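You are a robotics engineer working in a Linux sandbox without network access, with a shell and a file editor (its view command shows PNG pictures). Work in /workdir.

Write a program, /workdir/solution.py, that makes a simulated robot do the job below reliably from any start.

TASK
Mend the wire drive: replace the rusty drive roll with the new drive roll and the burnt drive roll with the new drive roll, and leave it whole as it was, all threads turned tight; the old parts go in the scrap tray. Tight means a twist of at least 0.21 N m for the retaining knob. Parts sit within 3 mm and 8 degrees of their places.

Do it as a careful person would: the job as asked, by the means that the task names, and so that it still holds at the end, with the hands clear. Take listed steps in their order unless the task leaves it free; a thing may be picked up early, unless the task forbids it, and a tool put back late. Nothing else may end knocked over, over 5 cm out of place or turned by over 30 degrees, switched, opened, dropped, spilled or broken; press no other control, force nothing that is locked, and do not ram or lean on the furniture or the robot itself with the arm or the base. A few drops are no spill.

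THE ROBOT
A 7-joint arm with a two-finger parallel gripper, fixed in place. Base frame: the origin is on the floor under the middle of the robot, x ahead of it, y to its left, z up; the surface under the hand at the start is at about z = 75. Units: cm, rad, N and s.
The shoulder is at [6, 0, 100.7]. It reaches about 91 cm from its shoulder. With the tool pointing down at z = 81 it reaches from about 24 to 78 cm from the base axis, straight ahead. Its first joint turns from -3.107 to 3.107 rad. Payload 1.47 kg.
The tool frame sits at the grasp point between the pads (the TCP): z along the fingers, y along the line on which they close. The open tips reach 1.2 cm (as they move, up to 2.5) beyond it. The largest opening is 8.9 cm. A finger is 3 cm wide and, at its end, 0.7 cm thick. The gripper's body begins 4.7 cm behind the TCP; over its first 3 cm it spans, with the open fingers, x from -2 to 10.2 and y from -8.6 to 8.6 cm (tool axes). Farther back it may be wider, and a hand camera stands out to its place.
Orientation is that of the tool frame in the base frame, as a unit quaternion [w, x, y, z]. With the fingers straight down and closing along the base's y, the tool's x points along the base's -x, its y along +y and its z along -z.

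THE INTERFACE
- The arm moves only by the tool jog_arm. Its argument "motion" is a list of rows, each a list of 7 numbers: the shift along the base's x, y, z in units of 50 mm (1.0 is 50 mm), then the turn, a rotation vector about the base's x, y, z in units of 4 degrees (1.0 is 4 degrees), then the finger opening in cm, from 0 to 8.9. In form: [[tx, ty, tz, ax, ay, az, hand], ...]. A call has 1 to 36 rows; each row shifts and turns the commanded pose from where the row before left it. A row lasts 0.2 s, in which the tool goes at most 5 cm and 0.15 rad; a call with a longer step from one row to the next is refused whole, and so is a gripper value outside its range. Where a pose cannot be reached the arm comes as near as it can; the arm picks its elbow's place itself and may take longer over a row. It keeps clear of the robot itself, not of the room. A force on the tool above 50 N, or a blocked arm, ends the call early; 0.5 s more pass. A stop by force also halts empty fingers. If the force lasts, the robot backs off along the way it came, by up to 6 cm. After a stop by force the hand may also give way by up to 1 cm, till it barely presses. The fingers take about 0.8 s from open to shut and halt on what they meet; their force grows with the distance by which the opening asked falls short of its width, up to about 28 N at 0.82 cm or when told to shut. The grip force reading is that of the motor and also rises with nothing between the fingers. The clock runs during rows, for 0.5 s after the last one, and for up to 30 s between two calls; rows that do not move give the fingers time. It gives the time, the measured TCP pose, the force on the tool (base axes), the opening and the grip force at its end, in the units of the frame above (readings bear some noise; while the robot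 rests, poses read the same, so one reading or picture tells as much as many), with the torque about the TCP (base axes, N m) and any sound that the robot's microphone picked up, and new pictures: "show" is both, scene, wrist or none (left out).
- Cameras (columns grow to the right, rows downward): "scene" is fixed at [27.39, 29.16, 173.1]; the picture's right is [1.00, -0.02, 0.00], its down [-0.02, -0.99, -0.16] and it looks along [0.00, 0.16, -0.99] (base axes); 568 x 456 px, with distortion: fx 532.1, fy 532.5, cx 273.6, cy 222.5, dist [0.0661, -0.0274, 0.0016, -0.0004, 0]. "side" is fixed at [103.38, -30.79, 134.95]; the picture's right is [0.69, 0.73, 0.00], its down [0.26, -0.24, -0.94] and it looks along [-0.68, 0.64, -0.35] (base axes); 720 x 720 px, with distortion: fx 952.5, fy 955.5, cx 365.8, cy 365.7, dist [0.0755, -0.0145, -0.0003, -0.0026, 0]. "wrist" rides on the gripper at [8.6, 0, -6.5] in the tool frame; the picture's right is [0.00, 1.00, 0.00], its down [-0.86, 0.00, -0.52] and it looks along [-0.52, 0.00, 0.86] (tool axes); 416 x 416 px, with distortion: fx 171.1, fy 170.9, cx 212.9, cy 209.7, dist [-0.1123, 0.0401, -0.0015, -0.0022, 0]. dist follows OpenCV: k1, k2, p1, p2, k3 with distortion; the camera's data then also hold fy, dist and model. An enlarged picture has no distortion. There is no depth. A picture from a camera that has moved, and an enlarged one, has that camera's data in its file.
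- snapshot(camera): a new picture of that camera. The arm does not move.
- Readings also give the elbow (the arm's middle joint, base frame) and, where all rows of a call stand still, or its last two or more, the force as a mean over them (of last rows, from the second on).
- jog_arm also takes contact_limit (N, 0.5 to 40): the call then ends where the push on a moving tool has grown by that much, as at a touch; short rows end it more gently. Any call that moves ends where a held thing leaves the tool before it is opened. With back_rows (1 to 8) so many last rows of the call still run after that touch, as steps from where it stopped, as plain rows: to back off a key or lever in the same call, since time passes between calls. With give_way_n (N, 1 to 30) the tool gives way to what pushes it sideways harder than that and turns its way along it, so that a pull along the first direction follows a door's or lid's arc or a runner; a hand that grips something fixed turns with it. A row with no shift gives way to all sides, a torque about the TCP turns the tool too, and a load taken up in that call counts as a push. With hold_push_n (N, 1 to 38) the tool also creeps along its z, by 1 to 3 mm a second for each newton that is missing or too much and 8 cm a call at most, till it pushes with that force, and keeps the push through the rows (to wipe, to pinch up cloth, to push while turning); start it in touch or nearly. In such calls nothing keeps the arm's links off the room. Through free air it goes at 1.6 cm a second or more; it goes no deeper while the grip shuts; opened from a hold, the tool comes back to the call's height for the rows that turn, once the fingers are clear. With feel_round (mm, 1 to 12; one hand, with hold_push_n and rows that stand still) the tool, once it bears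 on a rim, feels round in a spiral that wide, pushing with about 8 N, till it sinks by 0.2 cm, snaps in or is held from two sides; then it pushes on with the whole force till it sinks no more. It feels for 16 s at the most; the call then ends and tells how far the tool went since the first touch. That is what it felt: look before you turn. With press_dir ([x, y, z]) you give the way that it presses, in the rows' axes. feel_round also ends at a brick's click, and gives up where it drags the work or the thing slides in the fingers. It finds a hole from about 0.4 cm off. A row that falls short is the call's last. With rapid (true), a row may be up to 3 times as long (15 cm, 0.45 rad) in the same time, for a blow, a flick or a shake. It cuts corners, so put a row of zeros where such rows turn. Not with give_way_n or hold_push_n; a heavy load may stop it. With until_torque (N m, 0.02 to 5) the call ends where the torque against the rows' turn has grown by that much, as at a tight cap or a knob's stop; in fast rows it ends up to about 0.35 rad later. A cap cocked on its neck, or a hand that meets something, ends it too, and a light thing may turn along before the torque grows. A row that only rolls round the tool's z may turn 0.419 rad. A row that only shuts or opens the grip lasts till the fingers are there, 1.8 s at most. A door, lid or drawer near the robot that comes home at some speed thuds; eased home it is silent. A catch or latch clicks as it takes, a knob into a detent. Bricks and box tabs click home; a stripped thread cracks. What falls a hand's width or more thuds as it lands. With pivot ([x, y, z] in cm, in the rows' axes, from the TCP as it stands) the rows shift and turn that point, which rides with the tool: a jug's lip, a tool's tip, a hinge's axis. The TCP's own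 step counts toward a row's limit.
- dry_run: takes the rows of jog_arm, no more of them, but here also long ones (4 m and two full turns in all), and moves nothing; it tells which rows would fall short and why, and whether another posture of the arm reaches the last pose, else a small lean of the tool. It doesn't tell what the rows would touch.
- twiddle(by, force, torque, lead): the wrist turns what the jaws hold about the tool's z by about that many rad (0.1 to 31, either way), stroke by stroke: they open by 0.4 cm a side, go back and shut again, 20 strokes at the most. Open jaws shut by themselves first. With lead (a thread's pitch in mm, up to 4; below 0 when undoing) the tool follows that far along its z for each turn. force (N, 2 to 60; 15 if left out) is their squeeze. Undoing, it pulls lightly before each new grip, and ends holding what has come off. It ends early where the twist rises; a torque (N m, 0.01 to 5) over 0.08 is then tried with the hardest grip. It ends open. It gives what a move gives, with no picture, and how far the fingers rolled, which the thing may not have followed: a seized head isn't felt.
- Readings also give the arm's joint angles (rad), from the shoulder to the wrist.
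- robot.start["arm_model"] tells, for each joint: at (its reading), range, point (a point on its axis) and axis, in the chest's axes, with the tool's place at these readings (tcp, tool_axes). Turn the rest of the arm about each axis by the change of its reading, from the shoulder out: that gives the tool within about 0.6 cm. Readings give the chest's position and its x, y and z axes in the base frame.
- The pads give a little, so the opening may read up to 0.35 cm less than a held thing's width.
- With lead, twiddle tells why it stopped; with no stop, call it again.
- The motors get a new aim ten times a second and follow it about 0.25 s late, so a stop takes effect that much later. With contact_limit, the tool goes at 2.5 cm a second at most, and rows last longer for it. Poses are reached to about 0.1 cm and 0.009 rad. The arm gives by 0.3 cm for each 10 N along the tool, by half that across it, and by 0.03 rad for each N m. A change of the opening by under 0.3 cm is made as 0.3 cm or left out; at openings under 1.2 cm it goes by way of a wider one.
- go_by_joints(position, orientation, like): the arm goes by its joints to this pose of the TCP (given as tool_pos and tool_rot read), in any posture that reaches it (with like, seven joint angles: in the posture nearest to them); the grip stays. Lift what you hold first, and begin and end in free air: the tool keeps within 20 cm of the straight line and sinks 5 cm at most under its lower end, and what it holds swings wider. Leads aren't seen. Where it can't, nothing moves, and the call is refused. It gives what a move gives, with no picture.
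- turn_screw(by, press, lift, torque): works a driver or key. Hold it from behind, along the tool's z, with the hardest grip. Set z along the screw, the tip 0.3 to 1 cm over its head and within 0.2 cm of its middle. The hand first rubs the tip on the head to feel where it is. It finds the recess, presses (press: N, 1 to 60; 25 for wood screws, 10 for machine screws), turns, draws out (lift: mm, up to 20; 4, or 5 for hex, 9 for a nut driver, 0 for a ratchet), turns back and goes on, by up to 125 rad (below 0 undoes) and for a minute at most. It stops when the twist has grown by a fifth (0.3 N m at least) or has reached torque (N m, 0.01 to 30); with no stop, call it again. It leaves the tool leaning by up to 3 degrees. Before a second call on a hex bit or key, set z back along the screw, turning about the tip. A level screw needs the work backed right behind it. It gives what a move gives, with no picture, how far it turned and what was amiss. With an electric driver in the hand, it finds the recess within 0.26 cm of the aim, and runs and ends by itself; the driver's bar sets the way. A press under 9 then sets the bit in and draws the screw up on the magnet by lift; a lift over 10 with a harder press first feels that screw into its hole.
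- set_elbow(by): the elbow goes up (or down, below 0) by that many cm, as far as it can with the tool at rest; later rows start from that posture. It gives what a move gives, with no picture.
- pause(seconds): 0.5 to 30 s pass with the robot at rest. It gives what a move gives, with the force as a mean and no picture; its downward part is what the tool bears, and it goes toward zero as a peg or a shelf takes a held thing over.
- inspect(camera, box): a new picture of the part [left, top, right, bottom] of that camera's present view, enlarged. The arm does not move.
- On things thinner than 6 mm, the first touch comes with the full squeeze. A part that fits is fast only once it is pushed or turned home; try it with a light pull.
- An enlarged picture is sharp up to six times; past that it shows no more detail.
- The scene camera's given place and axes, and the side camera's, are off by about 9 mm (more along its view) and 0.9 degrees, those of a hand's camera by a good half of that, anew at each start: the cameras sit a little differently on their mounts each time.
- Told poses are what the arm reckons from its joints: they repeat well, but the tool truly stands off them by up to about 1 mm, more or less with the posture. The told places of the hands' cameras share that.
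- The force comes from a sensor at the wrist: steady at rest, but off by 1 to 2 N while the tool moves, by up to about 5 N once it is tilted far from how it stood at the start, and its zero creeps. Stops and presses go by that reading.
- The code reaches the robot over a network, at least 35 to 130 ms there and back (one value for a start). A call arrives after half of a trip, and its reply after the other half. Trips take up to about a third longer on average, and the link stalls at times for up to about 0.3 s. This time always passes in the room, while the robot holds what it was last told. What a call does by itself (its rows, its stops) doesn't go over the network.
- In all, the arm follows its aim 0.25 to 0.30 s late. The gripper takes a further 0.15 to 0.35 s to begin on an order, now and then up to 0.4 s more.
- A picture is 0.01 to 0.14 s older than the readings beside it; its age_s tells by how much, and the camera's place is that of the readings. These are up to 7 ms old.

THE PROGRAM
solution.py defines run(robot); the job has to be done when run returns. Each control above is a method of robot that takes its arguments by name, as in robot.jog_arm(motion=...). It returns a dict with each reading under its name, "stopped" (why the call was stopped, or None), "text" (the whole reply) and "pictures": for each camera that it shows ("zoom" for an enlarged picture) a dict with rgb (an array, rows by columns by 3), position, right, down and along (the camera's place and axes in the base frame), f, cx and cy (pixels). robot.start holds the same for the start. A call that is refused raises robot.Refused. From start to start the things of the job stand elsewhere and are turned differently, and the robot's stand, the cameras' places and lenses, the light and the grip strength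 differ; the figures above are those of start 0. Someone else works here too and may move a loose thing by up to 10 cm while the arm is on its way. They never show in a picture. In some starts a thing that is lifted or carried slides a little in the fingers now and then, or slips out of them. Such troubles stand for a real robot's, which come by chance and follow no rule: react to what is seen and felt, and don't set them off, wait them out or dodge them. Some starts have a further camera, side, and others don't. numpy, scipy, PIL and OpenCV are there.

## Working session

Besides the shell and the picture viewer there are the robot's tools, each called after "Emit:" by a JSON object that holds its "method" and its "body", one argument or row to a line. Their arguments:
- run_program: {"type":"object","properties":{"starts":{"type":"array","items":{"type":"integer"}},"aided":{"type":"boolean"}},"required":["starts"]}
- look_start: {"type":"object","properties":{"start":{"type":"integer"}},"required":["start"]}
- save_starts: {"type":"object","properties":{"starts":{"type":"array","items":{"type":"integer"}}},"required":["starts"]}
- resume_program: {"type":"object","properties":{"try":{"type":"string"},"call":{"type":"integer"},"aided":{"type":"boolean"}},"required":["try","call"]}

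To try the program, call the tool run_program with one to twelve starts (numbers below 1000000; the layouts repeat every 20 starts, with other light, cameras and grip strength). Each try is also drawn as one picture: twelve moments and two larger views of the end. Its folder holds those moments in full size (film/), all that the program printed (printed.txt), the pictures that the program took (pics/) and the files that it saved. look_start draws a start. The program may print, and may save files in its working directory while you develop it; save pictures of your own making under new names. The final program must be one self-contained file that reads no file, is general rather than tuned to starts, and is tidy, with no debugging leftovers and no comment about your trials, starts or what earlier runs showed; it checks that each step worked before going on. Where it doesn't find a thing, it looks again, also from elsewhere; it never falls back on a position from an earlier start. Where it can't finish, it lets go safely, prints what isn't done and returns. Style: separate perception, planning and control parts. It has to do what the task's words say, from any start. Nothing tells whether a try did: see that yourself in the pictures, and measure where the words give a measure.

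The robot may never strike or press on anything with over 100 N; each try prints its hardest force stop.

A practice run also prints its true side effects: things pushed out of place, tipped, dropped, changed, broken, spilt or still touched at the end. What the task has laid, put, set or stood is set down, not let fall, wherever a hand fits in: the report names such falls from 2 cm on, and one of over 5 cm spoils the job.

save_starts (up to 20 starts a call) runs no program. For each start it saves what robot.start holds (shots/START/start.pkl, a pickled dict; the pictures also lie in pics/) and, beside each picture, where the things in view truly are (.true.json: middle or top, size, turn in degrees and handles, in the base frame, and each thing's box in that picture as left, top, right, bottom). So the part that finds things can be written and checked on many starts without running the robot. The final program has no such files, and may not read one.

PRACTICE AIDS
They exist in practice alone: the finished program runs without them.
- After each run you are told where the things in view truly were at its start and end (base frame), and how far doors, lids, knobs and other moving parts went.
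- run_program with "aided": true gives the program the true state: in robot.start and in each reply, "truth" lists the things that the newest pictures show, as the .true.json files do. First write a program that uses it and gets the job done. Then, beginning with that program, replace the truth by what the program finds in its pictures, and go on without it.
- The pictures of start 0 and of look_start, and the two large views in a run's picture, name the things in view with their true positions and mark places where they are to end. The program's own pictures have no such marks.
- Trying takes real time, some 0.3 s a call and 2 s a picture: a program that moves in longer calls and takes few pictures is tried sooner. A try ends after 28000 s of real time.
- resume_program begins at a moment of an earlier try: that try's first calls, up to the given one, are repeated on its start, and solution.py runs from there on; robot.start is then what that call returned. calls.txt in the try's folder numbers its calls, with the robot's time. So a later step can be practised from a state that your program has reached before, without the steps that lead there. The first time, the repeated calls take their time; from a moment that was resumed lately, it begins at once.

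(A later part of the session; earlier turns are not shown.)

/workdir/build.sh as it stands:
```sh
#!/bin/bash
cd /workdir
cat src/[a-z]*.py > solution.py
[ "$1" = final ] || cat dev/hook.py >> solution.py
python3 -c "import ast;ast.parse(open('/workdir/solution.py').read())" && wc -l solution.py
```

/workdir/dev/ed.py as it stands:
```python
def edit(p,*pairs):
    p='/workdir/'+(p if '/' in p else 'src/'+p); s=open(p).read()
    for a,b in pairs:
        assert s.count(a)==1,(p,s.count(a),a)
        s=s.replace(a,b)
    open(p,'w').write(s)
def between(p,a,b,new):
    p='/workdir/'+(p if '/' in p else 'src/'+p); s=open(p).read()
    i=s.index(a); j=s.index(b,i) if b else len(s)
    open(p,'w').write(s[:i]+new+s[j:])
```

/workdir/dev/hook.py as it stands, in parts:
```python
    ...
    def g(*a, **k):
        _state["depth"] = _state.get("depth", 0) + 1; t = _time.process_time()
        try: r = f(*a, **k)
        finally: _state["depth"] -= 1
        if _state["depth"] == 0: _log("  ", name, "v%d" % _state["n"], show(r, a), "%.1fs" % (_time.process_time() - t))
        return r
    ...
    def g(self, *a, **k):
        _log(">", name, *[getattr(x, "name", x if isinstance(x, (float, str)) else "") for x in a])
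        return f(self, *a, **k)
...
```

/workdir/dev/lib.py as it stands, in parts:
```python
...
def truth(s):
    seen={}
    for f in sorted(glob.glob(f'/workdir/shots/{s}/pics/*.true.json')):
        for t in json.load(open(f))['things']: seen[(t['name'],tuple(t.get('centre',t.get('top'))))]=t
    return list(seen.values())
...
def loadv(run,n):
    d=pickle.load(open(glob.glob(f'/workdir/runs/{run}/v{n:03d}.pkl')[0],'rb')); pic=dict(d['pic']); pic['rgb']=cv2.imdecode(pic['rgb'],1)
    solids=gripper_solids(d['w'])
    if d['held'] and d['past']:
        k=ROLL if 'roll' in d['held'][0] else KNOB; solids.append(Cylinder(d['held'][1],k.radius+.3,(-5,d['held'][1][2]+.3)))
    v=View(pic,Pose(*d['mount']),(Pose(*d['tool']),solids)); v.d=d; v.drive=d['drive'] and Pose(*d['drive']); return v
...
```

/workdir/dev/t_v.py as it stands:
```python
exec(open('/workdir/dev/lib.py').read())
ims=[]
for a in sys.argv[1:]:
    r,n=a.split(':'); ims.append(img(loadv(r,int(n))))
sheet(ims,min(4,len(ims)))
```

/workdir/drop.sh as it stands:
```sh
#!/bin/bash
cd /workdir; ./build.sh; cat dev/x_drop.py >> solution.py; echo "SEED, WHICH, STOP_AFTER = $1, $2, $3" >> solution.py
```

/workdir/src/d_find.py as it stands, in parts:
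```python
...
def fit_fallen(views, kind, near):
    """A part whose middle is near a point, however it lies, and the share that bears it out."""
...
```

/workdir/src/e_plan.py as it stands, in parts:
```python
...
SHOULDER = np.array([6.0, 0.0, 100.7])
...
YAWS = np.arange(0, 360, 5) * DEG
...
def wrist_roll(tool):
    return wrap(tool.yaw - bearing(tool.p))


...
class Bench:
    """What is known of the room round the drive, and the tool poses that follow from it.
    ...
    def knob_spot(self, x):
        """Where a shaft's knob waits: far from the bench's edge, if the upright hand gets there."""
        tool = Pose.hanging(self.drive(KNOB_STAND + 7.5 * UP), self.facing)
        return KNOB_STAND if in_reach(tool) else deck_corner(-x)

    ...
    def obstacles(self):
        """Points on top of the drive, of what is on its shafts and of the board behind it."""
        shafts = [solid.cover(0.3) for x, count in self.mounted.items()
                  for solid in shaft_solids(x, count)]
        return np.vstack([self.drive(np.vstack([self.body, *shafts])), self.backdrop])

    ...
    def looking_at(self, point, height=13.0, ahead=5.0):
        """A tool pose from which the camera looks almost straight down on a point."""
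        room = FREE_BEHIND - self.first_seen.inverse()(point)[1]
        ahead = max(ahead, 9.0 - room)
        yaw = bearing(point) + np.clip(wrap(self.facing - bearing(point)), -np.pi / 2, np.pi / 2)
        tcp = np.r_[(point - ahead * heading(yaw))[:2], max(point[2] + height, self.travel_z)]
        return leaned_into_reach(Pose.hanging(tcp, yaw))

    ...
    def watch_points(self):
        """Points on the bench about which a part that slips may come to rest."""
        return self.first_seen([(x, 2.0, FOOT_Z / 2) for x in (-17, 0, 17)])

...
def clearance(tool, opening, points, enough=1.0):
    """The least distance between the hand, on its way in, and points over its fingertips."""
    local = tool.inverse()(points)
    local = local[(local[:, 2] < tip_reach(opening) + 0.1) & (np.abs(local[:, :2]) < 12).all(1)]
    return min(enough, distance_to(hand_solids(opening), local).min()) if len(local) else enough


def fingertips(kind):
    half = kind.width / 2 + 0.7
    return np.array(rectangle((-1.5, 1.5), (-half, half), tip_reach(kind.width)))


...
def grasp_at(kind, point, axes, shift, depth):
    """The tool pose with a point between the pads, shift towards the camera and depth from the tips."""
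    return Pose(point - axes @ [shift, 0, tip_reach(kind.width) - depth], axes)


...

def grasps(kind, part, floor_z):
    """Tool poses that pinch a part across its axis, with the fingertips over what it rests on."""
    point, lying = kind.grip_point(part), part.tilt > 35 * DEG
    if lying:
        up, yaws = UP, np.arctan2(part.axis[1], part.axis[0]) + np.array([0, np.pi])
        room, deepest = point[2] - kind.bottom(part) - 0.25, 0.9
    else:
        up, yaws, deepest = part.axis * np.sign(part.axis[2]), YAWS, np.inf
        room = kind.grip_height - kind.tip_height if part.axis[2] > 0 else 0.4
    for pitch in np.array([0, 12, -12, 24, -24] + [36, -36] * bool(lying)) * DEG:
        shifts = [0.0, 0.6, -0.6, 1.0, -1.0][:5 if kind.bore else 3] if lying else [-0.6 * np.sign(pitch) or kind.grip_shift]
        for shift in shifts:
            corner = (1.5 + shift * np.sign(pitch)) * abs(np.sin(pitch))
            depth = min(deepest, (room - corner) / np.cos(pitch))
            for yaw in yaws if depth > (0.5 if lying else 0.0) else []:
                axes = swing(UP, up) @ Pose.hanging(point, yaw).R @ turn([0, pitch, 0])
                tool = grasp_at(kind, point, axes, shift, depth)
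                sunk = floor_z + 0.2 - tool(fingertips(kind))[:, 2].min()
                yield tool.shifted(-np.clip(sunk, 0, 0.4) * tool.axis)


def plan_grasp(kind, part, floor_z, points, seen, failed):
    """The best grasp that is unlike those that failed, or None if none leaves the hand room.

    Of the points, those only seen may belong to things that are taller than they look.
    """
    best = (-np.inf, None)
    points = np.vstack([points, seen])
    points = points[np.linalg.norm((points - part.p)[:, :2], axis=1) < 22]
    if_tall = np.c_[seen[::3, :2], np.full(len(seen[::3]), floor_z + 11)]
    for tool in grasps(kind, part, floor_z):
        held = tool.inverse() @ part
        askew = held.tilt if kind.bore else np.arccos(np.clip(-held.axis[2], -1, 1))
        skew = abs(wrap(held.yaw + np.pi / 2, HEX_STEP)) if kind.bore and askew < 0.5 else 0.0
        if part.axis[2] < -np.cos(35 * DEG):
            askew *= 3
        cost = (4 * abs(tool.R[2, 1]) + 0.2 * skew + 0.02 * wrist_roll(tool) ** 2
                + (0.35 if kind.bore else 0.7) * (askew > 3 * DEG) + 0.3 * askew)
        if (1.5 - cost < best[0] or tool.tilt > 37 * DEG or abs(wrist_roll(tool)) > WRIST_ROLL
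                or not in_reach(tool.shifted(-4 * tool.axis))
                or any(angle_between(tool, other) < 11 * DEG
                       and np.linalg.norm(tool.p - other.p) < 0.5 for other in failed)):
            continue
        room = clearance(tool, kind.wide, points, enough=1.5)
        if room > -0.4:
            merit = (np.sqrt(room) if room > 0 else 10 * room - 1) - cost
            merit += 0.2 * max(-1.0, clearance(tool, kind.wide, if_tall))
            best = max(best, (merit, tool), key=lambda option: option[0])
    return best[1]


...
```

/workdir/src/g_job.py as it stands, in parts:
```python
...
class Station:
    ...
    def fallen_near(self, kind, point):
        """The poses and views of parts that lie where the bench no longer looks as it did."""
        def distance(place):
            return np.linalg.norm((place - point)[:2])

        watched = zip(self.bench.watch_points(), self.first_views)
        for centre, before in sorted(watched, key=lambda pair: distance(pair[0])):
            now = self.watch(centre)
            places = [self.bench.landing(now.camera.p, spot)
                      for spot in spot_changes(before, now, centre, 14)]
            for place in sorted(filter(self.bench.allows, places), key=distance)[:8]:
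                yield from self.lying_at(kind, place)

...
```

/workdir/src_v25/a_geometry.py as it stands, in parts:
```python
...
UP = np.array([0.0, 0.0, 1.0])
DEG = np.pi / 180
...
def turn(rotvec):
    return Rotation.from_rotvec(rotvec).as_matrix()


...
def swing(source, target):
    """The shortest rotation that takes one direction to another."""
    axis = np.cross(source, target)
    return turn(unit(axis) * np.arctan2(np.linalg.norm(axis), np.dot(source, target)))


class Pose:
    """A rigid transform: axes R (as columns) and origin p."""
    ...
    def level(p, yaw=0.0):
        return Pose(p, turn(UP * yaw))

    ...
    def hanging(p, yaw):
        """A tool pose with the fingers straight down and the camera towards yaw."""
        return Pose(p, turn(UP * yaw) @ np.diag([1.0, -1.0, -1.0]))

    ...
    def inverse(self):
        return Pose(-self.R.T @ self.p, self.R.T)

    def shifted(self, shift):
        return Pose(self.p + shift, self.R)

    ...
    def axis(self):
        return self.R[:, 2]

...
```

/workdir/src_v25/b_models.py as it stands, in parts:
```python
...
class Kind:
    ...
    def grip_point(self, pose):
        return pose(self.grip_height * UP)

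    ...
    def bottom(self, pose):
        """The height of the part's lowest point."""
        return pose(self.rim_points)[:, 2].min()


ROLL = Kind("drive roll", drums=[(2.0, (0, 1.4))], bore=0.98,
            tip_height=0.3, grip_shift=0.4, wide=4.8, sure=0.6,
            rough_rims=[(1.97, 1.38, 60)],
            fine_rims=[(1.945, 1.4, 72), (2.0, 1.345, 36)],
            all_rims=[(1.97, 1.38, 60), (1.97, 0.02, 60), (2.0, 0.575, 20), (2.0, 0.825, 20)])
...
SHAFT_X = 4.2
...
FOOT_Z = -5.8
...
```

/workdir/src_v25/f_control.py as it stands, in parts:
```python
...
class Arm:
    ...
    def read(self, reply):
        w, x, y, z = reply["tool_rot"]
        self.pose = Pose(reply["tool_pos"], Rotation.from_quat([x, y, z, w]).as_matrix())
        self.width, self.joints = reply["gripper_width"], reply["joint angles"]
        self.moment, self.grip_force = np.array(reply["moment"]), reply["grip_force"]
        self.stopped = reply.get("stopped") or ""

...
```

```bash
cd /workdir; sed -i 's/key=distance)\[:8\]/key=distance)[:12]/' src/g_job.py; ./drop.sh 1 "[2,3]" '("scrap_roll","mount_roll")'
```

```text
2057 solution.py
```

Emit:
{"method": "run_program", "body": {
  "starts": [7,27,47]
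}}

```text
start 7: the program ran to its end; ended at 398 s after 115 calls; force stops 0; side effects: none; picture: runs/027_start7/film.png
truly, at the start (base frame, cm): new drive roll middle [14.5, 37.0, 75.3], turned -66.0 degrees; new drive roll middle [17.5, 54.9, 75.7], turned 91.0 degrees; retaining knob middle [27.3, 47.3, 83.6], turned 0.0 degrees; retaining knob middle [35.7, 47.3, 83.6], turned 0.0 degrees; rusty drive roll middle [27.3, 47.3, 81.5], turned 0.0 degrees; burnt drive roll middle [35.7, 47.3, 81.5], turned 0.0 degrees; scrap tray top [49.1, 51.0, 75.4], turned 0.0 degrees
truly, at the end (base frame, cm): new drive roll middle [14.5, 37.0, 75.3], turned -66.0 degrees; new drive roll middle [17.5, 54.9, 75.7], turned 91.0 degrees; retaining knob middle [31.5, 52.6, 82.1], turned 20.0 degrees; retaining knob middle [35.7, 47.3, 83.6], turned 0.0 degrees; rusty drive roll middle [48.9, 53.9, 76.1], turned -29.0 degrees; burnt drive roll middle [35.7, 47.3, 81.5], turned 0.0 degrees; scrap tray top [49.1, 51.0, 75.4], turned 0.0 degrees; wire drive middle [31.5, 51.5, 79.8], turned 0.0 degrees; scrap tray middle [49.1, 51.0, 76.2], turned 0.0 degrees; red float middle [8.3, 48.5, 75.9], turned 0.0 degrees; red valve knob middle [5.2, 43.0, 75.9], turned 0.0 degrees; tube cover middle [7.5, 59.0, 80.1], turned 0.0 degrees; hose tail middle [4.3, 53.0, 77.5], turned 0.0 degrees; wire drive leaflet middle [33.5, 74.2, 87.3], turned 0.0 degrees; bracket top middle [64.2, 39.5, 76.3], turned 90.0 degrees; bracket web middle [64.2, 54.0, 78.1], turned 90.0 degrees
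dropping rusty drive roll [12.70 -0.63 5.81 y0.1 t0.4]
the rusty drive roll slipped out of the fingers; trying again
RECOVERED
 clock 398.1

start 27: the program ran to its end; ended at 724 s after 292 calls; force stops 0; side effects: none; picture: runs/027_start27/film.png
truly, at the start (base frame, cm): new drive roll middle [14.5, 37.0, 75.3], turned -66.0 degrees; new drive roll middle [17.5, 54.9, 75.7], turned 91.0 degrees; retaining knob middle [27.3, 47.3, 83.6], turned 0.0 degrees; retaining knob middle [35.7, 47.3, 83.6], turned 0.0 degrees; rusty drive roll middle [27.3, 47.3, 81.5], turned 0.0 degrees; burnt drive roll middle [35.7, 47.3, 81.5], turned 0.0 degrees; scrap tray top [49.1, 51.0, 75.4], turned 0.0 degrees; tube cover middle [7.5, 59.0, 80.1], turned 0.0 degrees; flow tube middle [1.0, 59.8, 79.2], turned 0.0 degrees; hose tail middle [4.3, 53.0, 77.5], turned 0.0 degrees; red float middle [8.3, 48.5, 75.9], turned 0.0 degrees; red valve knob middle [5.2, 43.0, 75.9], turned 0.0 degrees; pressure gauge middle [-10.0, 59.5, 77.5], turned 0.0 degrees; flow meter block middle [-10.0, 48.0, 78.3], turned 0.0 degrees; flow meter leaflet middle [-10.0, 74.2, 87.3], turned 0.0 degrees; sintered filter middle [-16.2, 57.0, 75.9], turned 0.0 degrees
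truly, at the end (base frame, cm): new drive roll middle [22.6, 41.0, 77.0], turned 1.0 degrees; new drive roll middle [27.3, 47.3, 81.5], turned 180.0 degrees; retaining knob middle [31.5, 52.7, 82.1], turned -21.0 degrees; retaining knob middle [35.7, 47.3, 83.6], turned 0.0 degrees; rusty drive roll middle [48.8, 53.9, 76.1], turned -70.0 degrees; burnt drive roll middle [35.7, 47.3, 81.5], turned 0.0 degrees; scrap tray top [49.1, 51.0, 75.4], turned 0.0 degrees; wire drive middle [31.5, 51.5, 79.8], turned 0.0 degrees; scrap tray middle [49.1, 51.0, 76.2], turned 0.0 degrees; red float middle [8.3, 48.5, 75.9], turned 0.0 degrees; red valve knob middle [5.2, 43.0, 75.9], turned 0.0 degrees; tube cover middle [7.5, 59.0, 80.1], turned 0.0 degrees; hose tail middle [4.3, 53.0, 77.5], turned 0.0 degrees; wire drive leaflet middle [33.5, 74.2, 87.3], turned 0.0 degrees; bracket top middle [64.2, 39.5, 76.3], turned 90.0 degrees; bracket web middle [64.2, 54.0, 78.1], turned 90.0 degrees
dropping new drive roll [-8.99 -5.19 5.48 y-2.9 t6.8]
the new drive roll slipped out of the fingers; trying again
RECOVERED
 clock 723.6

start 47: the program ran to its end; ended at 698 s after 249 calls; force stops 0; side effects: none; picture: runs/027_start47/film.png
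truly, at the start (base frame, cm): new drive roll middle [14.5, 37.0, 75.3], turned -66.0 degrees; new drive roll middle [17.5, 54.9, 75.7], turned 91.0 degrees; retaining knob middle [27.3, 47.3, 83.6], turned 0.0 degrees; retaining knob middle [35.7, 47.3, 83.6], turned 0.0 degrees; rusty drive roll middle [27.3, 47.3, 81.5], turned 0.0 degrees; burnt drive roll middle [35.7, 47.3, 81.5], turned 0.0 degrees; scrap tray top [49.1, 51.0, 75.4], turned 0.0 degrees; tube cover middle [7.5, 59.0, 80.1], turned 0.0 degrees; hose tail middle [4.3, 53.0, 77.5], turned 0.0 degrees; flow tube middle [1.0, 59.8, 79.2], turned 0.0 degrees; red float middle [8.3, 48.5, 75.9], turned 0.0 degrees; red valve knob middle [5.2, 43.0, 75.9], turned 0.0 degrees; flow meter block middle [-10.0, 48.0, 78.3], turned 0.0 degrees; pressure gauge middle [-10.0, 59.5, 77.5], turned 0.0 degrees; flow meter leaflet middle [-10.0, 74.2, 87.3], turned 0.0 degrees; sintered filter middle [-16.2, 57.0, 75.9], turned 0.0 degrees
truly, at the end (base frame, cm): new drive roll middle [14.5, 37.0, 75.3], turned -66.0 degrees; new drive roll middle [17.5, 54.9, 75.7], turned 91.0 degrees; retaining knob middle [31.5, 52.8, 82.1], turned 22.0 degrees; retaining knob middle [35.7, 47.3, 83.6], turned 0.0 degrees; rusty drive roll middle [39.4, 46.9, 81.7], turned 1.0 degrees; burnt drive roll middle [35.7, 47.3, 81.5], turned 0.0 degrees; scrap tray top [49.1, 51.0, 75.4], turned 0.0 degrees; wire drive middle [31.5, 51.5, 79.8], turned 0.0 degrees; scrap tray middle [49.1, 51.0, 76.2], turned 0.0 degrees; red float middle [8.3, 48.5, 75.9], turned 0.0 degrees; red valve knob middle [5.2, 43.0, 75.9], turned 0.0 degrees; tube cover middle [7.5, 59.0, 80.1], turned 0.0 degrees; hose tail middle [4.3, 53.0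, 77.5], turned 0.0 degrees; wire drive leaflet middle [33.5, 74.2, 87.3], turned 0.0 degrees; bracket top middle [64.2, 39.5, 76.3], turned 90.0 degrees; bracket web middle [64.2, 54.0, 78.1], turned 90.0 degrees
dropping rusty drive roll [7.88 -0.43 5.91 y0.0 t0.0]
the rusty drive roll slipped out of the fingers; trying again
the fingers met something beside the drive roll; trying again
the fingers met something beside the drive roll; trying again
the fingers met something beside the drive roll; trying again
the fingers met something beside the drive roll; trying again
the fingers met something beside the drive roll; trying again
the fingers met something beside the drive roll; trying again
the fingers met something beside the drive roll; trying again
Stopped: the fingers met something beside the drive roll. Not done: replacing the rusty drive roll, replacing the burnt drive roll, the last look at the scrap tray.
 clock 697.8
```

```bash
cd /workdir; grep -E "DROP|fallen|spot_changes|> |roll_state|fit_standing|plan_grasp|fit_part|contact|touch" runs/027_start47/log.txt | cut -c1-200 | sed -n 8,70p
```

```text
  39.8    fit_part v13 [27.27 47.35 83.37 y-0.2 t0.5] 0.05 0.0s
  39.8    fit_part v13 [27.28 47.35 83.70 y-0.2 t0.1] 0.05 0.0s
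 244.2 > park retaining knob 
 252.3 > lower retaining knob 
 273.2 > scrap_roll rusty drive roll -4.2
 295.1 > look_at_tray
 298.7 DROP rusty drive roll [39.34 46.83 86.71 y-0.3 t0.1]
 301.0 > scrap_roll rusty drive roll -4.2
 301.0 > look_at_tray
 302.8 > find rusty drive roll
 306.5    spot_changes v21 (v10) (38.1,45.4) (34.5,45.7) (36.8,42.7) (39.8,47.7) (43.8,45.1) 0.1s
 317.0    fallen? drive roll v22 [39.65, 46.52, 80.9]
 317.0    fit_fallen v26 [38.98 46.94 81.18 y1.0 t36.4] 0.91 11.4s
 317.0    roll_state v26 rusty[1.35 0.95 0.7 ] 0.0s
 317.0 > pick rusty drive roll
 317.0    plan_grasp v26 [39.81 46.95 83.33 y0.4 t36.0] held [0.59 -0.00 2.23 y-0.6 t0.4] room -0.23 0.1s
 338.9    fit_part v27 [39.00 46.94 81.21 y0.9 t37.5] 0.90 0.0s
 347.4 > scrap_roll rusty drive roll -4.2
 347.4 > look_at_tray
 352.1 > find rusty drive roll
 357.1    spot_changes v29 (v9) (26.5,46.0) (40.8,45.8) (38.1,51.1) (32.6,53.0) (29.8,52.5) (28.6,47.8) (24.5,43.8) (39.3,48.3) (35.5,50.1) (41.0,43.1) (24.6,50.5) (17.5,53.6) 0.1s
 367.8    fallen? drive roll v30 [39.62, 46.88, 80.9]
 367.8    fit_fallen v34 [38.99 46.95 81.21 y60.7 t36.8] 0.93 11.7s
 367.8    roll_state v34 rusty[1.36 0.95 0.69] 0.0s
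 367.8 > pick rusty drive roll
 367.8    plan_grasp v34 [39.50 46.95 83.59 y180.0 t36.0] held [-0.99 0.00 2.23 y119.3 t0.8] room -0.23 0.1s
 389.4    fit_part v35 [39.00 46.94 81.21 y60.7 t37.3] 0.81 0.0s
 398.1 > scrap_roll rusty drive roll -4.2
 398.1 > look_at_tray
 402.8 > find rusty drive roll
 407.6    spot_changes v37 (v9) (26.5,46.0) (40.8,45.8) (30.5,53.1) (28.6,47.8) (24.5,43.8) (39.0,49.1) (33.5,52.3) (40.8,43.1) (37.6,52.1) (24.6,50.5) 0.1s
 418.2    fallen? drive roll v38 [39.62, 46.87, 80.9]
 418.2    fit_fallen v42 [38.99 46.93 81.20 y60.8 t36.6] 0.93 11.2s
 418.2    roll_state v42 rusty[1.36 0.95 0.69] 0.0s
 418.2 > pick rusty drive roll
 418.2    plan_grasp v42 [41.09 46.95 83.09 y0.3 t24.0] held [-1.15 0.00 2.58 y-60.4 t12.6] room -0.24 0.1s
 438.7    fit_part v43 [39.00 46.93 81.23 y60.7 t37.7] 0.87 0.0s
 447.7 > scrap_roll rusty drive roll -4.2
 447.7 > look_at_tray
 452.2 > find rusty drive roll
 457.0    spot_changes v45 (v9) (26.5,46.0) (40.8,45.8) (38.3,51.1) (32.5,53.0) (28.6,47.8) (24.5,43.8) (29.6,52.6) (39.3,48.3) (40.8,43.1) (35.5,50.1) (24.6,50.5) 0.1s
 467.5    fallen? drive roll v46 [39.62, 46.87, 80.9]
 467.5    fit_fallen v50 [38.99 46.96 81.21 y0.7 t36.7] 0.94 11.1s
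 467.5    roll_state v50 rusty[1.35 0.95 0.71] 0.0s
 467.5 > pick rusty drive roll
 467.5    plan_grasp v50 [39.48 46.96 83.41 y-0.0 t24.0] held [0.45 0.00 2.21 y-0.7 t12.7] room -0.21 0.1s
 488.1    fit_part v51 [38.97 46.92 81.23 y0.8 t37.8] 0.86 0.0s
 496.6 > scrap_roll rusty drive roll -4.2
 496.6 > look_at_tray
 501.1 > find rusty drive roll
 506.0    spot_changes v53 (v9) (26.5,46.0) (40.8,45.8) (38.3,51.1) (31.5,53.5) (28.6,47.8) (24.5,43.8) (35.1,50.8) (39.3,48.3) (40.8,43.0) (24.6,50.5) (17.5,53.6) 0.1s
 516.5    fallen? drive roll v54 [39.63, 46.87, 80.9]
 516.5    fit_fallen v58 [38.99 46.93 81.17 y0.8 t36.4] 0.88 11.2s
 516.5    roll_state v58 rusty[1.36 0.95 0.7 ] 0.0s
 516.5 > pick rusty drive roll
 516.5    plan_grasp v58 [40.03 46.94 83.13 y0.6 t24.0] held [-0.15 0.00 2.21 y-0.2 t12.4] room -0.24 0.1s
 537.3    fit_part v59 [38.96 46.95 81.20 y0.7 t37.7] 0.84 0.0s
 545.6 > scrap_roll rusty drive roll -4.2
 545.6 > look_at_tray
 550.0 > find rusty drive roll
 554.9    spot_changes v61 (v9) (26.5,46.0) (40.8,45.8) (38.3,51.0) (30.5,53.1) (33.8,52.0) (28.6,47.8) (24.6,43.8) (39.3,48.1) (24.6,50.5) (40.8,43.1) (17.5,53.6) (35.8,49.3) 0.1s
 565.5    fallen? drive roll v62 [39.61, 46.88, 80.9]
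 565.5    fit_fallen v66 [38.99 46.95 81.21 y0.9 t36.6] 0.88 12.8s
```

```bash
cd /workdir; python3 dev/t_v.py 027_start47:22 027_start47:23 027_start47:24 027_start47:26 027_start47:27 027_start47:21; grep -E "^ 3(3[89]|4[0-7])" runs/027_start47/log.txt | cut -c1-220
```

```text
 338.9    arm [42.18 46.88 86.67 y0.2 t35.9] w 4.75 g 0.0 F [0.2, 0.2, 0.0] Mz 0.02 j 0.62 0.27 0.79 
 338.9       text mean force: [0.09, 0.09, -0.01] | joints allow a turn about the tool's z of: [2.443, -4.189]
 338.9    fit_part v27 [39.00 46.94 81.21 y0.9 t37.5] 0.90 0.0s
 342.0    arm [40.82 46.87 84.85 y0.2 t35.9] w 4.75 g 0.2 F [0.1, 0.1, 0.0] Mz 0.0 j 0.61 0.27 0.78 
 342.0       text mean force: [0.07, 0.19, -0.07] | joints allow a turn about the tool's z of: [2.443, -4.189]
 343.4    arm [40.75 46.92 84.78 y0.4 t35.9] w 4.75 g 0.1 F [-0.1, 0.0, 0.6] Mz 0.03 j 0.61 0.27 0.78 stopped in row 4: the force on the tool changed by as much as was asked; the commanded pose now lies on the ro
 343.4       text joints allow a turn about the tool's z of: [2.443, -4.189]
 345.3    arm [42.26 46.91 86.79 y0.2 t35.9] w 4.75 g 0.0 F [0.0, 0.3, 0.0] Mz 0.02 j 0.62 0.27 0.79 
 345.3       text mean force: [0.02, 0.11, 0.08] | joints allow a turn about the tool's z of: [2.443, -4.189]
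 347.4    arm [44.01 46.87 89.22 y1.1 t34.1] w 4.75 g 0.1 F [-0.1, 0.3, -0.1] Mz 0.02 j 0.6 0.27 0.78 
 347.4       text mean force: [-0.01, 0.16, -0.07] | joints allow a turn about the tool's z of: [2.443, -4.014]
 347.4 > scrap_roll rusty drive roll -4.2
 347.4 > look_at_tray
```

View /workdir/pics/t.png

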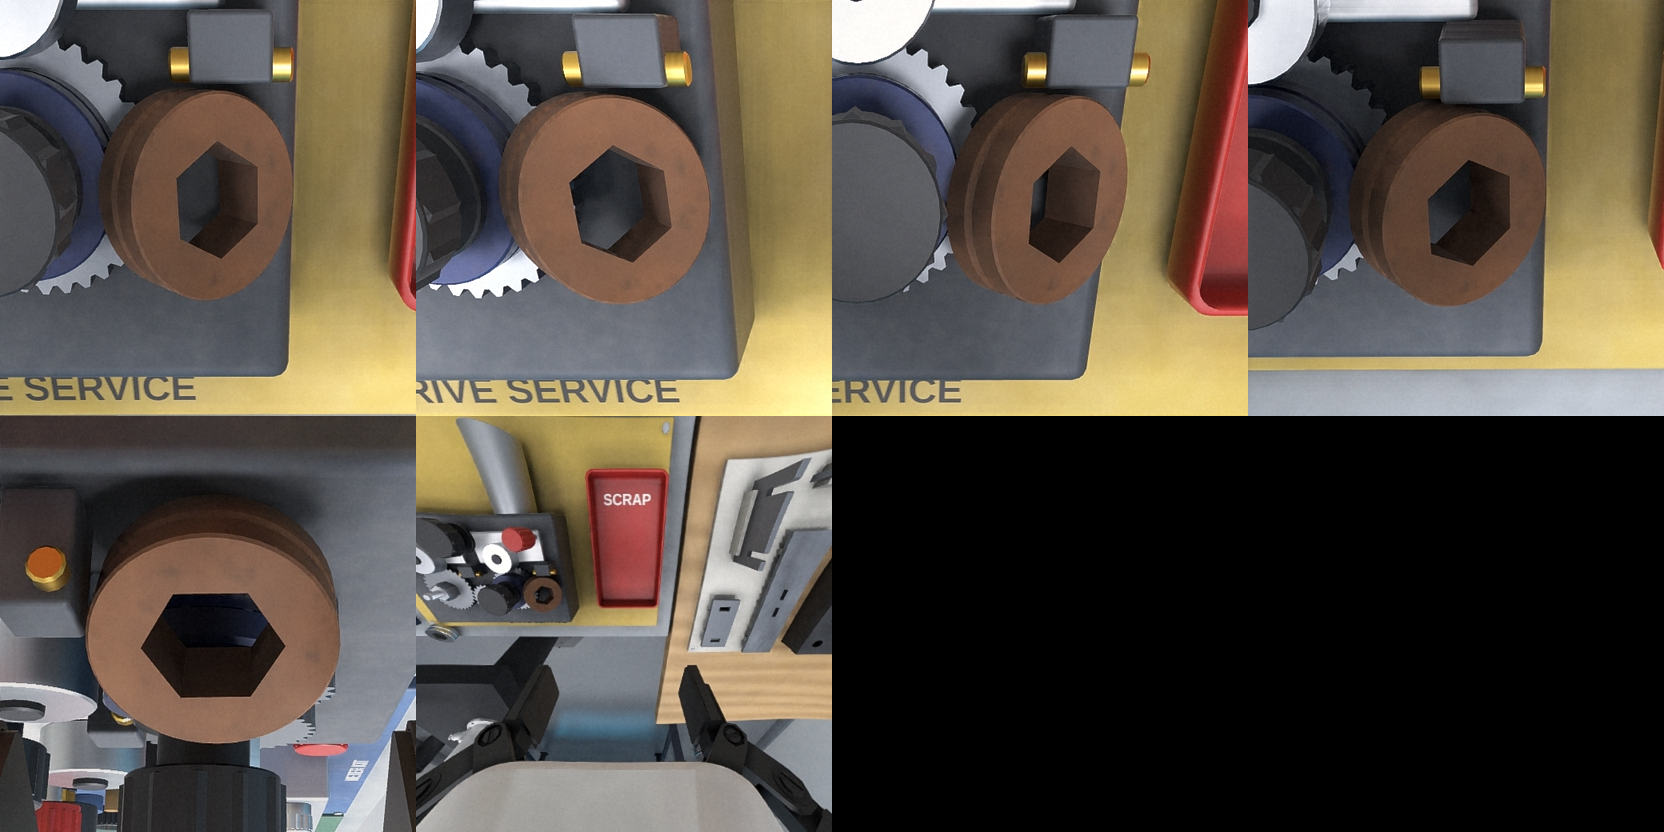

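```bash
cd /workdir; cat > /tmp/e1.py <<'EOF'
exec(open('/workdir/dev/ed.py').read())
between('e_plan.py','def grasps(','def plan_grasp','''def grasps_from_end(kind, part):
    """Tool poses that come at a standing or leaning part about along its axis."""
    point, up = kind.grip_point(part), part.axis * np.sign(part.axis[2])
    room = kind.grip_height - kind.tip_height if part.axis[2] > 0 else 0.4
    for pitch in np.array([0, 12, -12, 24, -24]) * DEG:
        shift = -0.6 * np.sign(pitch) or kind.grip_shift
        depth = (room - 0.9 * abs(np.sin(pitch))) / np.cos(pitch)
        for yaw in YAWS if depth > 0 else []:
            axes = swing(UP, up) @ Pose.hanging(point, yaw).R @ turn([0, pitch, 0])
            yield grasp_at(kind, point, axes, shift, depth)


def grasps_from_side(kind, part):
    """Tool poses that come down on a leaning or lying part, and close along a level line."""
    point, along = kind.grip_point(part), np.arctan2(part.axis[1], part.axis[0])
    room = point[2] - kind.bottom(part) - 0.25
    for pitch in np.array([0, 12, -12, 24, -24, 36, -36]) * DEG:
        for shift in [0.0, 0.6, -0.6] + [1.0, -1.0] * (kind is ROLL):
            corner = (1.5 + shift * np.sign(pitch)) * abs(np.sin(pitch))
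            depth = min(0.9, (room - corner) / np.cos(pitch))
            for yaw in (along, along + np.pi) if depth > 0.5 else []:
                axes = Pose.hanging(point, yaw).R @ turn([0, pitch, 0])
                yield grasp_at(kind, point, axes, shift, depth)


def grasps(kind, part, floor_z):
    """Tool poses that pinch a part across its axis, with the fingertips over what it rests on."""
    tools = list(grasps_from_end(kind, part)) if part.tilt < 55 * DEG else []
    tools += grasps_from_side(kind, part) if part.tilt > 30 * DEG else []
    for tool in tools:
        sunk = floor_z + 0.2 - tool(fingertips(kind))[:, 2].min()
        yield tool.shifted(-np.clip(sunk, 0, 0.4) * tool.axis)


''')
edit('e_plan.py',("return self.first_seen([(x, 2.0, FOOT_Z / 2) for x in (-17, 0, 17)])",
"return self.first_seen([(x, y, FOOT_Z / 2) for x, y in [(-17, 2), (0, 2), (17, 2), (0, -9)]])"))
EOF
python3 /tmp/e1.py; cat > /tmp/t.py <<'EOF'
exec(open('/workdir/dev/lib.py').read())
vs=[loadv('027_start47',n) for n in range(22,27)]
pose,s=fit_fallen(vs,ROLL,np.array([39.65,46.52,80.9])); b=Bench(vs[0].drive); b.mounted[-SHAFT_X]=0
failed=[]
for i in range(5):
    t=plan_grasp(ROLL,pose,b.floor_z,b.obstacles(),np.empty((0,3)),failed); failed.append(t); h=t.inverse()@pose
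    print(t.p.round(2),round(t.yaw/DEG),round(t.tilt/DEG),'slope',round(t.R[2,1],2),'held',h.p.round(2),round(h.tilt/DEG),'room',round(clearance(t,ROLL.wide,b.obstacles()),2))
for p in b.watch_points(): t=b.looking_at(p,15.); print(t.p.round(1),t.yaw/DEG,t.tilt/DEG)
EOF
python3 /tmp/t.py
```

```text
[40.56 46.71 83.91] 31 21 slope -0.34 held [-0.88 -0.    3.03] 24 room 0.89
[40.55 46.75 83.92] -154 19 slope 0.29 held [0.88 0.   3.03] 24 room 0.4
[40.34 46.73 83.57] 35 36 slope -0.34 held [ 0.4  -0.    2.73] 0 room 0.02
[40.82 47.05 83.54] 47 30 slope -0.45 held [-0.75 -0.    2.9 ] 12 room 0.47
[40.62 46.63 83.86] 44 27 slope -0.45 held [-0.88 -0.    3.03] 24 room 0.35
[14.4 44.4 92.9] 89.71860374620381 8.537736462515939e-07
[31.4 44.3 92.9] 89.71860374620383 0.0
[48.4 44.2 92.9] 89.71860374620381 8.537736462515939e-07
[31.4 33.3 92.9] 89.71860374620381 8.537736462515939e-07
```

```bash
cd /workdir; cat > /tmp/t.py <<'EOF'
exec(open('/workdir/dev/lib.py').read())
for s in range(20):
    T=truth(s); g=lambda n:[np.array(t.get('centre',t.get('top'))) for t in T if t['name']==n]
    r,b=g('rusty drive roll'),g('burnt drive roll')
    if not(r and b): print(s,'?'); continue
    r,b=r[0],b[0]; d=Pose.level([*((r+b)/2)[:2],80.8],np.arctan2(*(b-r)[1::-1])); B=Bench(d)
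    t=B.looking_at(B.watch_points()[3],15.)
    print(s,d.p.round(1),round(d.yaw/DEG),'tcp',t.p.round(1),'dist',round(np.linalg.norm((t.p-SHOULDER)[:2]),1),'roll',round(wrist_roll(t)/DEG),B.knob_spot(-4.2))
EOF
python3 /tmp/t.py; ./drop.sh 1 "[2,3]" '("scrap_roll","mount_roll")'
```

```text
0 [26.5 52.3 80.8] 0 tcp [26.5 38.3 92.9] dist 43.4 roll 28 [ 0.   5.4 -0.2]
1 [26.5 62.3 80.8] 0 tcp [26.5 48.3 92.9] dist 52.5 roll 23 [ 8.  -3.4 -0.8]
2 [21.5 57.3 80.8] 0 tcp [21.5 43.3 92.9] dist 46.0 roll 20 [ 0.   5.4 -0.2]
3 [26.5 57.3 80.8] 0 tcp [26.5 43.3 92.9] dist 47.9 roll 25 [ 0.   5.4 -0.2]
4 [31.5 52.3 80.8] 0 tcp [31.5 38.3 92.9] dist 46.0 roll 34 [ 0.   5.4 -0.2]
5 [31.5 57.3 80.8] 0 tcp [31.5 43.3 92.9] dist 50.3 roll 30 [ 0.   5.4 -0.2]
6 [41.6 18.2 80.8] -45 tcp [31.7  8.4 92.9] dist 27.0 roll 27 [ 0.   5.4 -0.2]
7 [31.5 47.3 80.8] 0 tcp [31.5 33.3 92.9] dist 41.9 roll 37 [ 0.   5.4 -0.2]
8 [16.5 52.3 80.8] 0 tcp [16.5 38.3 92.9] dist 39.7 roll 15 [ 0.   5.4 -0.2]
9 [31.5 52.3 80.8] 0 tcp [31.5 38.3 92.9] dist 46.0 roll 34 [ 0.   5.4 -0.2]
10 [21.5 52.3 80.8] 0 tcp [21.5 38.3 92.9] dist 41.3 roll 22 [ 0.   5.4 -0.2]
11 [26.5 57.3 80.8] 0 tcp [26.5 43.3 92.9] dist 47.9 roll 25 [ 0.   5.4 -0.2]
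12 [45.1 21.8 80.8] -45 tcp [35.3 11.8 92.9] dist 31.6 roll 24 [ 0.   5.4 -0.2]
13 [26.5 57.3 80.8] 0 tcp [26.5 43.3 92.9] dist 47.9 roll 25 [ 0.   5.4 -0.2]
14 [31.5 52.3 80.8] 0 tcp [31.5 38.3 92.9] dist 46.0 roll 34 [ 0.   5.4 -0.2]
15 [16.5 57.3 80.8] 0 tcp [16.5 43.3 92.9] dist 44.6 roll 14 [ 0.   5.4 -0.2]
16 [31.5 47.3 80.8] 0 tcp [31.5 33.3 92.9] dist 41.9 roll 37 [ 0.   5.4 -0.2]
17 [31.5 52.3 80.8] 0 tcp [31.5 38.3 92.9] dist 46.0 roll 34 [ 0.   5.4 -0.2]
18 [31.5 52.3 80.8] 0 tcp [31.5 38.3 92.9] dist 46.0 roll 34 [ 0.   5.4 -0.2]
19 [26.5 62.3 80.8] 0 tcp [26.5 48.3 92.9] dist 52.5 roll 23 [ 8.  -3.4 -0.8]
2070 solution.py
```

Emit:
{"method": "run_program", "body": {
  "starts": [27,47,22,24,25,28]
}}

```text
start 27: the program ran to its end; ended at 747 s after 298 calls; force stops 0; side effects: none; picture: runs/028_start27/film.png
truly, at the start (base frame, cm): new drive roll middle [14.5, 37.0, 75.3], turned -66.0 degrees; new drive roll middle [17.5, 54.9, 75.7], turned 91.0 degrees; retaining knob middle [27.3, 47.3, 83.6], turned 0.0 degrees; retaining knob middle [35.7, 47.3, 83.6], turned 0.0 degrees; rusty drive roll middle [27.3, 47.3, 81.5], turned 0.0 degrees; burnt drive roll middle [35.7, 47.3, 81.5], turned 0.0 degrees; scrap tray top [49.1, 51.0, 75.4], turned 0.0 degrees; tube cover middle [7.5, 59.0, 80.1], turned 0.0 degrees; flow tube middle [1.0, 59.8, 79.2], turned 0.0 degrees; hose tail middle [4.3, 53.0, 77.5], turned 0.0 degrees; red float middle [8.3, 48.5, 75.9], turned 0.0 degrees; red valve knob middle [5.2, 43.0, 75.9], turned 0.0 degrees; pressure gauge middle [-10.0, 59.5, 77.5], turned 0.0 degrees; flow meter block middle [-10.0, 48.0, 78.3], turned 0.0 degrees; flow meter leaflet middle [-10.0, 74.2, 87.3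], turned 0.0 degrees; sintered filter middle [-16.2, 57.0, 75.9], turned 0.0 degrees
truly, at the end (base frame, cm): new drive roll middle [27.3, 47.3, 81.5], turned 0.0 degrees; new drive roll middle [17.5, 54.9, 75.7], turned 91.0 degrees; retaining knob middle [31.5, 52.7, 82.1], turned 20.0 degrees; retaining knob middle [35.7, 47.3, 83.6], turned 0.0 degrees; rusty drive roll middle [48.9, 54.0, 76.1], turned -69.0 degrees; burnt drive roll middle [35.7, 47.3, 81.5], turned 0.0 degrees; scrap tray top [49.1, 51.0, 75.4], turned 0.0 degrees; wire drive middle [31.5, 51.5, 79.8], turned 0.0 degrees; scrap tray middle [49.1, 51.0, 76.2], turned 0.0 degrees; red float middle [8.3, 48.5, 75.9], turned 0.0 degrees; red valve knob middle [5.2, 43.0, 75.9], turned 0.0 degrees; tube cover middle [7.5, 59.0, 80.1], turned 0.0 degrees; hose tail middle [4.3, 53.0, 77.5], turned 0.0 degrees; wire drive leaflet middle [33.5, 74.2, 87.3], turned 0.0 degrees; bracket top middle [64.2, 39.5, 76.3], turned 90.0 degrees; bracket web middle [64.2, 54.0, 78.1], turned 90.0 degrees
the rusty drive roll slipped out of the fingers; trying again
dropping new drive roll [-8.96 -5.22 5.45 y-2.7 t7.1]
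the new drive roll slipped out of the fingers; trying again
RECOVERED
 clock 747.2

start 47: the program ran to its end; ended at 398 s after 109 calls; force stops 0; side effects: none; picture: runs/028_start47/film.png
truly, at the start (base frame, cm): new drive roll middle [14.5, 37.0, 75.3], turned -66.0 degrees; new drive roll middle [17.5, 54.9, 75.7], turned 91.0 degrees; retaining knob middle [27.3, 47.3, 83.6], turned 0.0 degrees; retaining knob middle [35.7, 47.3, 83.6], turned 0.0 degrees; rusty drive roll middle [27.3, 47.3, 81.5], turned 0.0 degrees; burnt drive roll middle [35.7, 47.3, 81.5], turned 0.0 degrees; scrap tray top [49.1, 51.0, 75.4], turned 0.0 degrees; tube cover middle [7.5, 59.0, 80.1], turned 0.0 degrees; hose tail middle [4.3, 53.0, 77.5], turned 0.0 degrees; flow tube middle [1.0, 59.8, 79.2], turned 0.0 degrees; red float middle [8.3, 48.5, 75.9], turned 0.0 degrees; red valve knob middle [5.2, 43.0, 75.9], turned 0.0 degrees; flow meter block middle [-10.0, 48.0, 78.3], turned 0.0 degrees; pressure gauge middle [-10.0, 59.5, 77.5], turned 0.0 degrees; flow meter leaflet middle [-10.0, 74.2, 87.3], turned 0.0 degrees; sintered filter middle [-16.2, 57.0, 75.9], turned 0.0 degrees
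truly, at the end (base frame, cm): new drive roll middle [14.5, 37.0, 75.3], turned -66.0 degrees; new drive roll middle [17.5, 54.9, 75.7], turned 91.0 degrees; retaining knob middle [31.5, 52.7, 82.1], turned -26.0 degrees; retaining knob middle [35.7, 47.3, 83.6], turned 0.0 degrees; rusty drive roll middle [49.1, 54.0, 76.1], turned 131.0 degrees; burnt drive roll middle [35.7, 47.3, 81.5], turned 0.0 degrees; scrap tray top [49.1, 51.0, 75.4], turned 0.0 degrees; wire drive middle [31.5, 51.5, 79.8], turned 0.0 degrees; scrap tray middle [49.1, 51.0, 76.2], turned 0.0 degrees; red float middle [8.3, 48.5, 75.9], turned 0.0 degrees; red valve knob middle [5.2, 43.0, 75.9], turned 0.0 degrees; tube cover middle [7.5, 59.0, 80.1], turned 0.0 degrees; hose tail middle [4.3, 53.0, 77.5], turned 0.0 degrees; wire drive leaflet middle [33.5, 74.2, 87.3], turned 0.0 degrees; bracket top middle [64.2, 39.5, 76.3], turned 90.0 degrees; bracket web middle [64.2, 54.0, 78.1], turned 90.0 degrees
dropping rusty drive roll [7.83 -0.40 5.87 y0.0 t0.0]
the rusty drive roll slipped out of the fingers; trying again
RECOVERED
 clock 397.8

start 22: the program ran to its end; ended at 374 s after 105 calls; force stops 0; side effects: none; picture: runs/028_start22/film.png
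truly, at the start (base frame, cm): new drive roll middle [2.0, 50.5, 75.7], turned -132.0 degrees; new drive roll middle [6.7, 64.8, 75.7], turned -130.0 degrees; retaining knob middle [17.3, 57.3, 83.6], turned 0.0 degrees; retaining knob middle [25.7, 57.3, 83.6], turned 0.0 degrees; rusty drive roll middle [17.3, 57.3, 81.5], turned 0.0 degrees; burnt drive roll middle [25.7, 57.3, 81.5], turned 0.0 degrees; scrap tray top [39.1, 61.0, 75.4], turned 0.0 degrees; red valve knob middle [-4.8, 53.0, 75.9], turned 0.0 degrees; red float middle [-1.7, 58.5, 75.9], turned 0.0 degrees; flow meter block middle [-20.0, 58.0, 78.3], turned 0.0 degrees; hose tail middle [-5.7, 63.0, 77.5], turned 0.0 degrees; tube cover middle [-2.5, 69.0, 80.1], turned 0.0 degrees
truly, at the end (base frame, cm): new drive roll middle [2.0, 50.5, 75.7], turned -132.0 degrees; new drive roll middle [6.7, 64.8, 75.7], turned -130.0 degrees; retaining knob middle [21.5, 62.8, 82.1], turned -159.0 degrees; retaining knob middle [25.7, 57.3, 83.6], turned 0.0 degrees; rusty drive roll middle [39.0, 64.1, 76.1], turned 100.0 degrees; burnt drive roll middle [25.7, 57.3, 81.5], turned 0.0 degrees; scrap tray top [39.1, 61.0, 75.4], turned 0.0 degrees; wire drive middle [21.5, 61.5, 79.8], turned 0.0 degrees; scrap tray middle [39.1, 61.0, 76.2], turned 0.0 degrees; red float middle [-1.7, 58.5, 75.9], turned 0.0 degrees; red valve knob middle [-4.8, 53.0, 75.9], turned 0.0 degrees; tube cover middle [-2.5, 69.0, 80.1], turned 0.0 degrees; hose tail middle [-5.7, 63.0, 77.5], turned 0.0 degrees; wire drive leaflet middle [23.5, 84.2, 87.3], turned 0.0 degrees; bracket top middle [54.2, 49.5, 76.3], turned 90.0 degrees; bracket web middle [54.2, 64.0, 78.1], turned 90.0 degrees
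dropping rusty drive roll [5.37 -0.35 5.91 y-0.0 t0.2]
the rusty drive roll slipped out of the fingers; trying again
RECOVERED
 clock 374.0

start 24: the program ran to its end; ended at 531 s after 184 calls; force stops 0; side effects: none; picture: runs/028_start24/film.png
truly, at the start (base frame, cm): new drive roll middle [11.1, 46.9, 75.7], turned 15.0 degrees; new drive roll middle [14.4, 55.5, 75.7], turned -88.0 degrees; retaining knob middle [27.3, 52.3, 83.6], turned 0.0 degrees; retaining knob middle [35.7, 52.3, 83.6], turned 0.0 degrees; rusty drive roll middle [27.3, 52.3, 81.5], turned 0.0 degrees; burnt drive roll middle [35.7, 52.3, 81.5], turned 0.0 degrees; scrap tray top [49.1, 56.0, 75.4], turned 0.0 degrees; wire drive middle [31.5, 56.5, 79.8], turned 0.0 degrees; red valve knob middle [5.2, 48.0, 75.9], turned 0.0 degrees; red float middle [8.3, 53.5, 75.9], turned 0.0 degrees; hose tail middle [4.3, 58.0, 77.5], turned 0.0 degrees
truly, at the end (base frame, cm): new drive roll middle [27.3, 52.3, 81.5], turned 120.0 degrees; new drive roll middle [14.4, 55.5, 75.7], turned -88.0 degrees; retaining knob middle [31.5, 57.7, 82.1], turned -19.0 degrees; retaining knob middle [35.7, 52.3, 83.6], turned 0.0 degrees; rusty drive roll middle [49.0, 59.0, 76.1], turned 60.0 degrees; burnt drive roll middle [35.7, 52.3, 81.5], turned 0.0 degrees; scrap tray top [49.1, 56.0, 75.4], turned 0.0 degrees; wire drive middle [31.5, 56.5, 79.8], turned 0.0 degrees; scrap tray middle [49.1, 56.0, 76.2], turned 0.0 degrees; red float middle [8.3, 53.5, 75.9], turned 0.0 degrees; red valve knob middle [5.2, 48.0, 75.9], turned 0.0 degrees; tube cover middle [7.5, 64.0, 80.1], turned 0.0 degrees; hose tail middle [4.3, 58.0, 77.5], turned 0.0 degrees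; wire drive leaflet middle [33.5, 79.2, 87.3], turned 0.0 degrees; bracket top middle [64.2, 44.5, 76.3], turned 90.0 degrees; bracket web middle [64.2, 59.0, 78.1], turned 90.0 degrees
dropping new drive roll [-20.49 -5.47 5.81 y15.5 t0.2]
the new drive roll slipped out of the fingers; trying again
RECOVERED
 clock 531.1

start 25: the program ran to its end; ended at 747 s after 289 calls; force stops 0; side effects: none; picture: runs/028_start25/film.png
truly, at the start (base frame, cm): new drive roll middle [16.0, 49.9, 75.7], turned 120.0 degrees; new drive roll middle [11.2, 62.8, 75.7], turned -21.0 degrees; retaining knob middle [27.3, 57.3, 83.6], turned 0.0 degrees; retaining knob middle [35.7, 57.3, 83.6], turned 0.0 degrees; rusty drive roll middle [27.3, 57.3, 81.5], turned 0.0 degrees; burnt drive roll middle [35.7, 57.3, 81.5], turned 0.0 degrees; scrap tray top [49.1, 61.0, 75.4], turned 0.0 degrees; bracket top middle [64.2, 49.5, 76.3], turned 90.0 degrees; wire drive middle [31.5, 61.5, 79.8], turned 0.0 degrees; scrap tray middle [49.1, 61.0, 76.2], turned 0.0 degrees
truly, at the end (base frame, cm): new drive roll middle [27.3, 57.3, 81.5], turned 180.0 degrees; new drive roll middle [11.2, 62.8, 75.7], turned -21.0 degrees; retaining knob middle [31.6, 62.8, 82.1], turned 26.0 degrees; retaining knob middle [35.7, 57.3, 83.6], turned 0.0 degrees; rusty drive roll middle [48.9, 63.9, 76.1], turned -79.0 degrees; burnt drive roll middle [35.7, 57.3, 81.5], turned 0.0 degrees; scrap tray top [49.1, 61.0, 75.4], turned 0.0 degrees; wire drive middle [31.5, 61.5, 79.8], turned 0.0 degrees; scrap tray middle [49.1, 61.0, 76.2], turned 0.0 degrees; red float middle [8.3, 58.5, 75.9], turned 0.0 degrees; red valve knob middle [5.2, 53.0, 75.9],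 turned 0.0 degrees; tube cover middle [7.5, 69.0, 80.1], turned 0.0 degrees; hose tail middle [4.3, 63.0, 77.5], turned 0.0 degrees; wire drive leaflet middle [33.5, 84.2, 87.3], turned 0.0 degrees; bracket top middle [64.2, 49.5, 76.3], turned 90.0 degrees; bracket web middle [64.2, 64.0, 78.1], turned 90.0 degrees
dropping new drive roll [-15.44 -7.45 5.72 y-0.1 t0.1]
the new drive roll slipped out of the fingers; trying again
the new drive roll needs a new grip; trying again
RECOVERED
 clock 747.3

start 28: the program ran to its end; ended at 510 s after 182 calls; force stops 0; side effects: none; picture: runs/028_start28/film.png
truly, at the start (base frame, cm): new drive roll middle [0.3, 42.9, 75.5], turned 170.0 degrees; new drive roll middle [1.9, 56.3, 75.7], turned -125.0 degrees; retaining knob middle [12.3, 52.3, 83.6], turned 0.0 degrees; retaining knob middle [20.7, 52.3, 83.6], turned 0.0 degrees; rusty drive roll middle [12.3, 52.3, 81.5], turned 0.0 degrees; burnt drive roll middle [20.7, 52.3, 81.5], turned 0.0 degrees; scrap tray top [34.1, 56.0, 75.4], turned 0.0 degrees; tube cover middle [-7.5, 64.0, 80.1], turned 0.0 degrees; red float middle [-6.7, 53.5, 75.9], turned 0.0 degrees; red valve knob middle [-9.8, 48.0, 75.9], turned 0.0 degrees; hose tail middle [-10.7, 58.0, 77.5], turned 0.0 degrees; wire drive middle [16.5, 56.5, 79.8], turned 0.0 degrees; flow tube middle [-14.0, 64.8, 79.2], turned 0.0 degrees; flow meter block middle [-25.0, 53.0, 78.3], turned 0.0 degrees; pressure gauge middle [-25.0, 64.5, 77.5], turned 0.0 degrees; wire drive leaflet middle [18.5, 79.2, 87.3], turned 0.0 degrees
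truly, at the end (base frame, cm): new drive roll middle [0.3, 42.9, 75.5], turned 170.0 degrees; new drive roll middle [12.4, 52.3, 81.5], turned -120.0 degrees; retaining knob middle [16.6, 57.8, 82.1], turned -158.0 degrees; retaining knob middle [20.7, 52.3, 83.6], turned 0.0 degrees; rusty drive roll middle [34.4, 59.1, 76.1], turned 60.0 degrees; burnt drive roll middle [20.7, 52.3, 81.5], turned 0.0 degrees; scrap tray top [34.1, 56.0, 75.4], turned 0.0 degrees; wire drive middle [16.5, 56.5, 79.8], turned 0.0 degrees; scrap tray middle [34.1, 56.0, 76.2], turned 0.0 degrees; red float middle [-6.7, 53.5, 75.9], turned 0.0 degrees; red valve knob middle [-9.8, 48.0, 75.9], turned 0.0 degrees; tube cover middle [-7.5, 64.0, 80.1], turned 0.0 degrees; hose tail middle [-10.7, 58.0, 77.5], turned 0.0 degrees; wire drive leaflet middle [18.5, 79.2, 87.3], turned 0.0 degrees; bracket top middle [49.2, 44.5, 76.3], turned 90.0 degrees; bracket web middle [49.2, 59.0, 78.1], turned 90.0 degrees
dropping new drive roll [-8.12 1.57 5.69 y-39.6 t0.3]
the new drive roll slipped out of the fingers; trying again
RECOVERED
 clock 509.9
```

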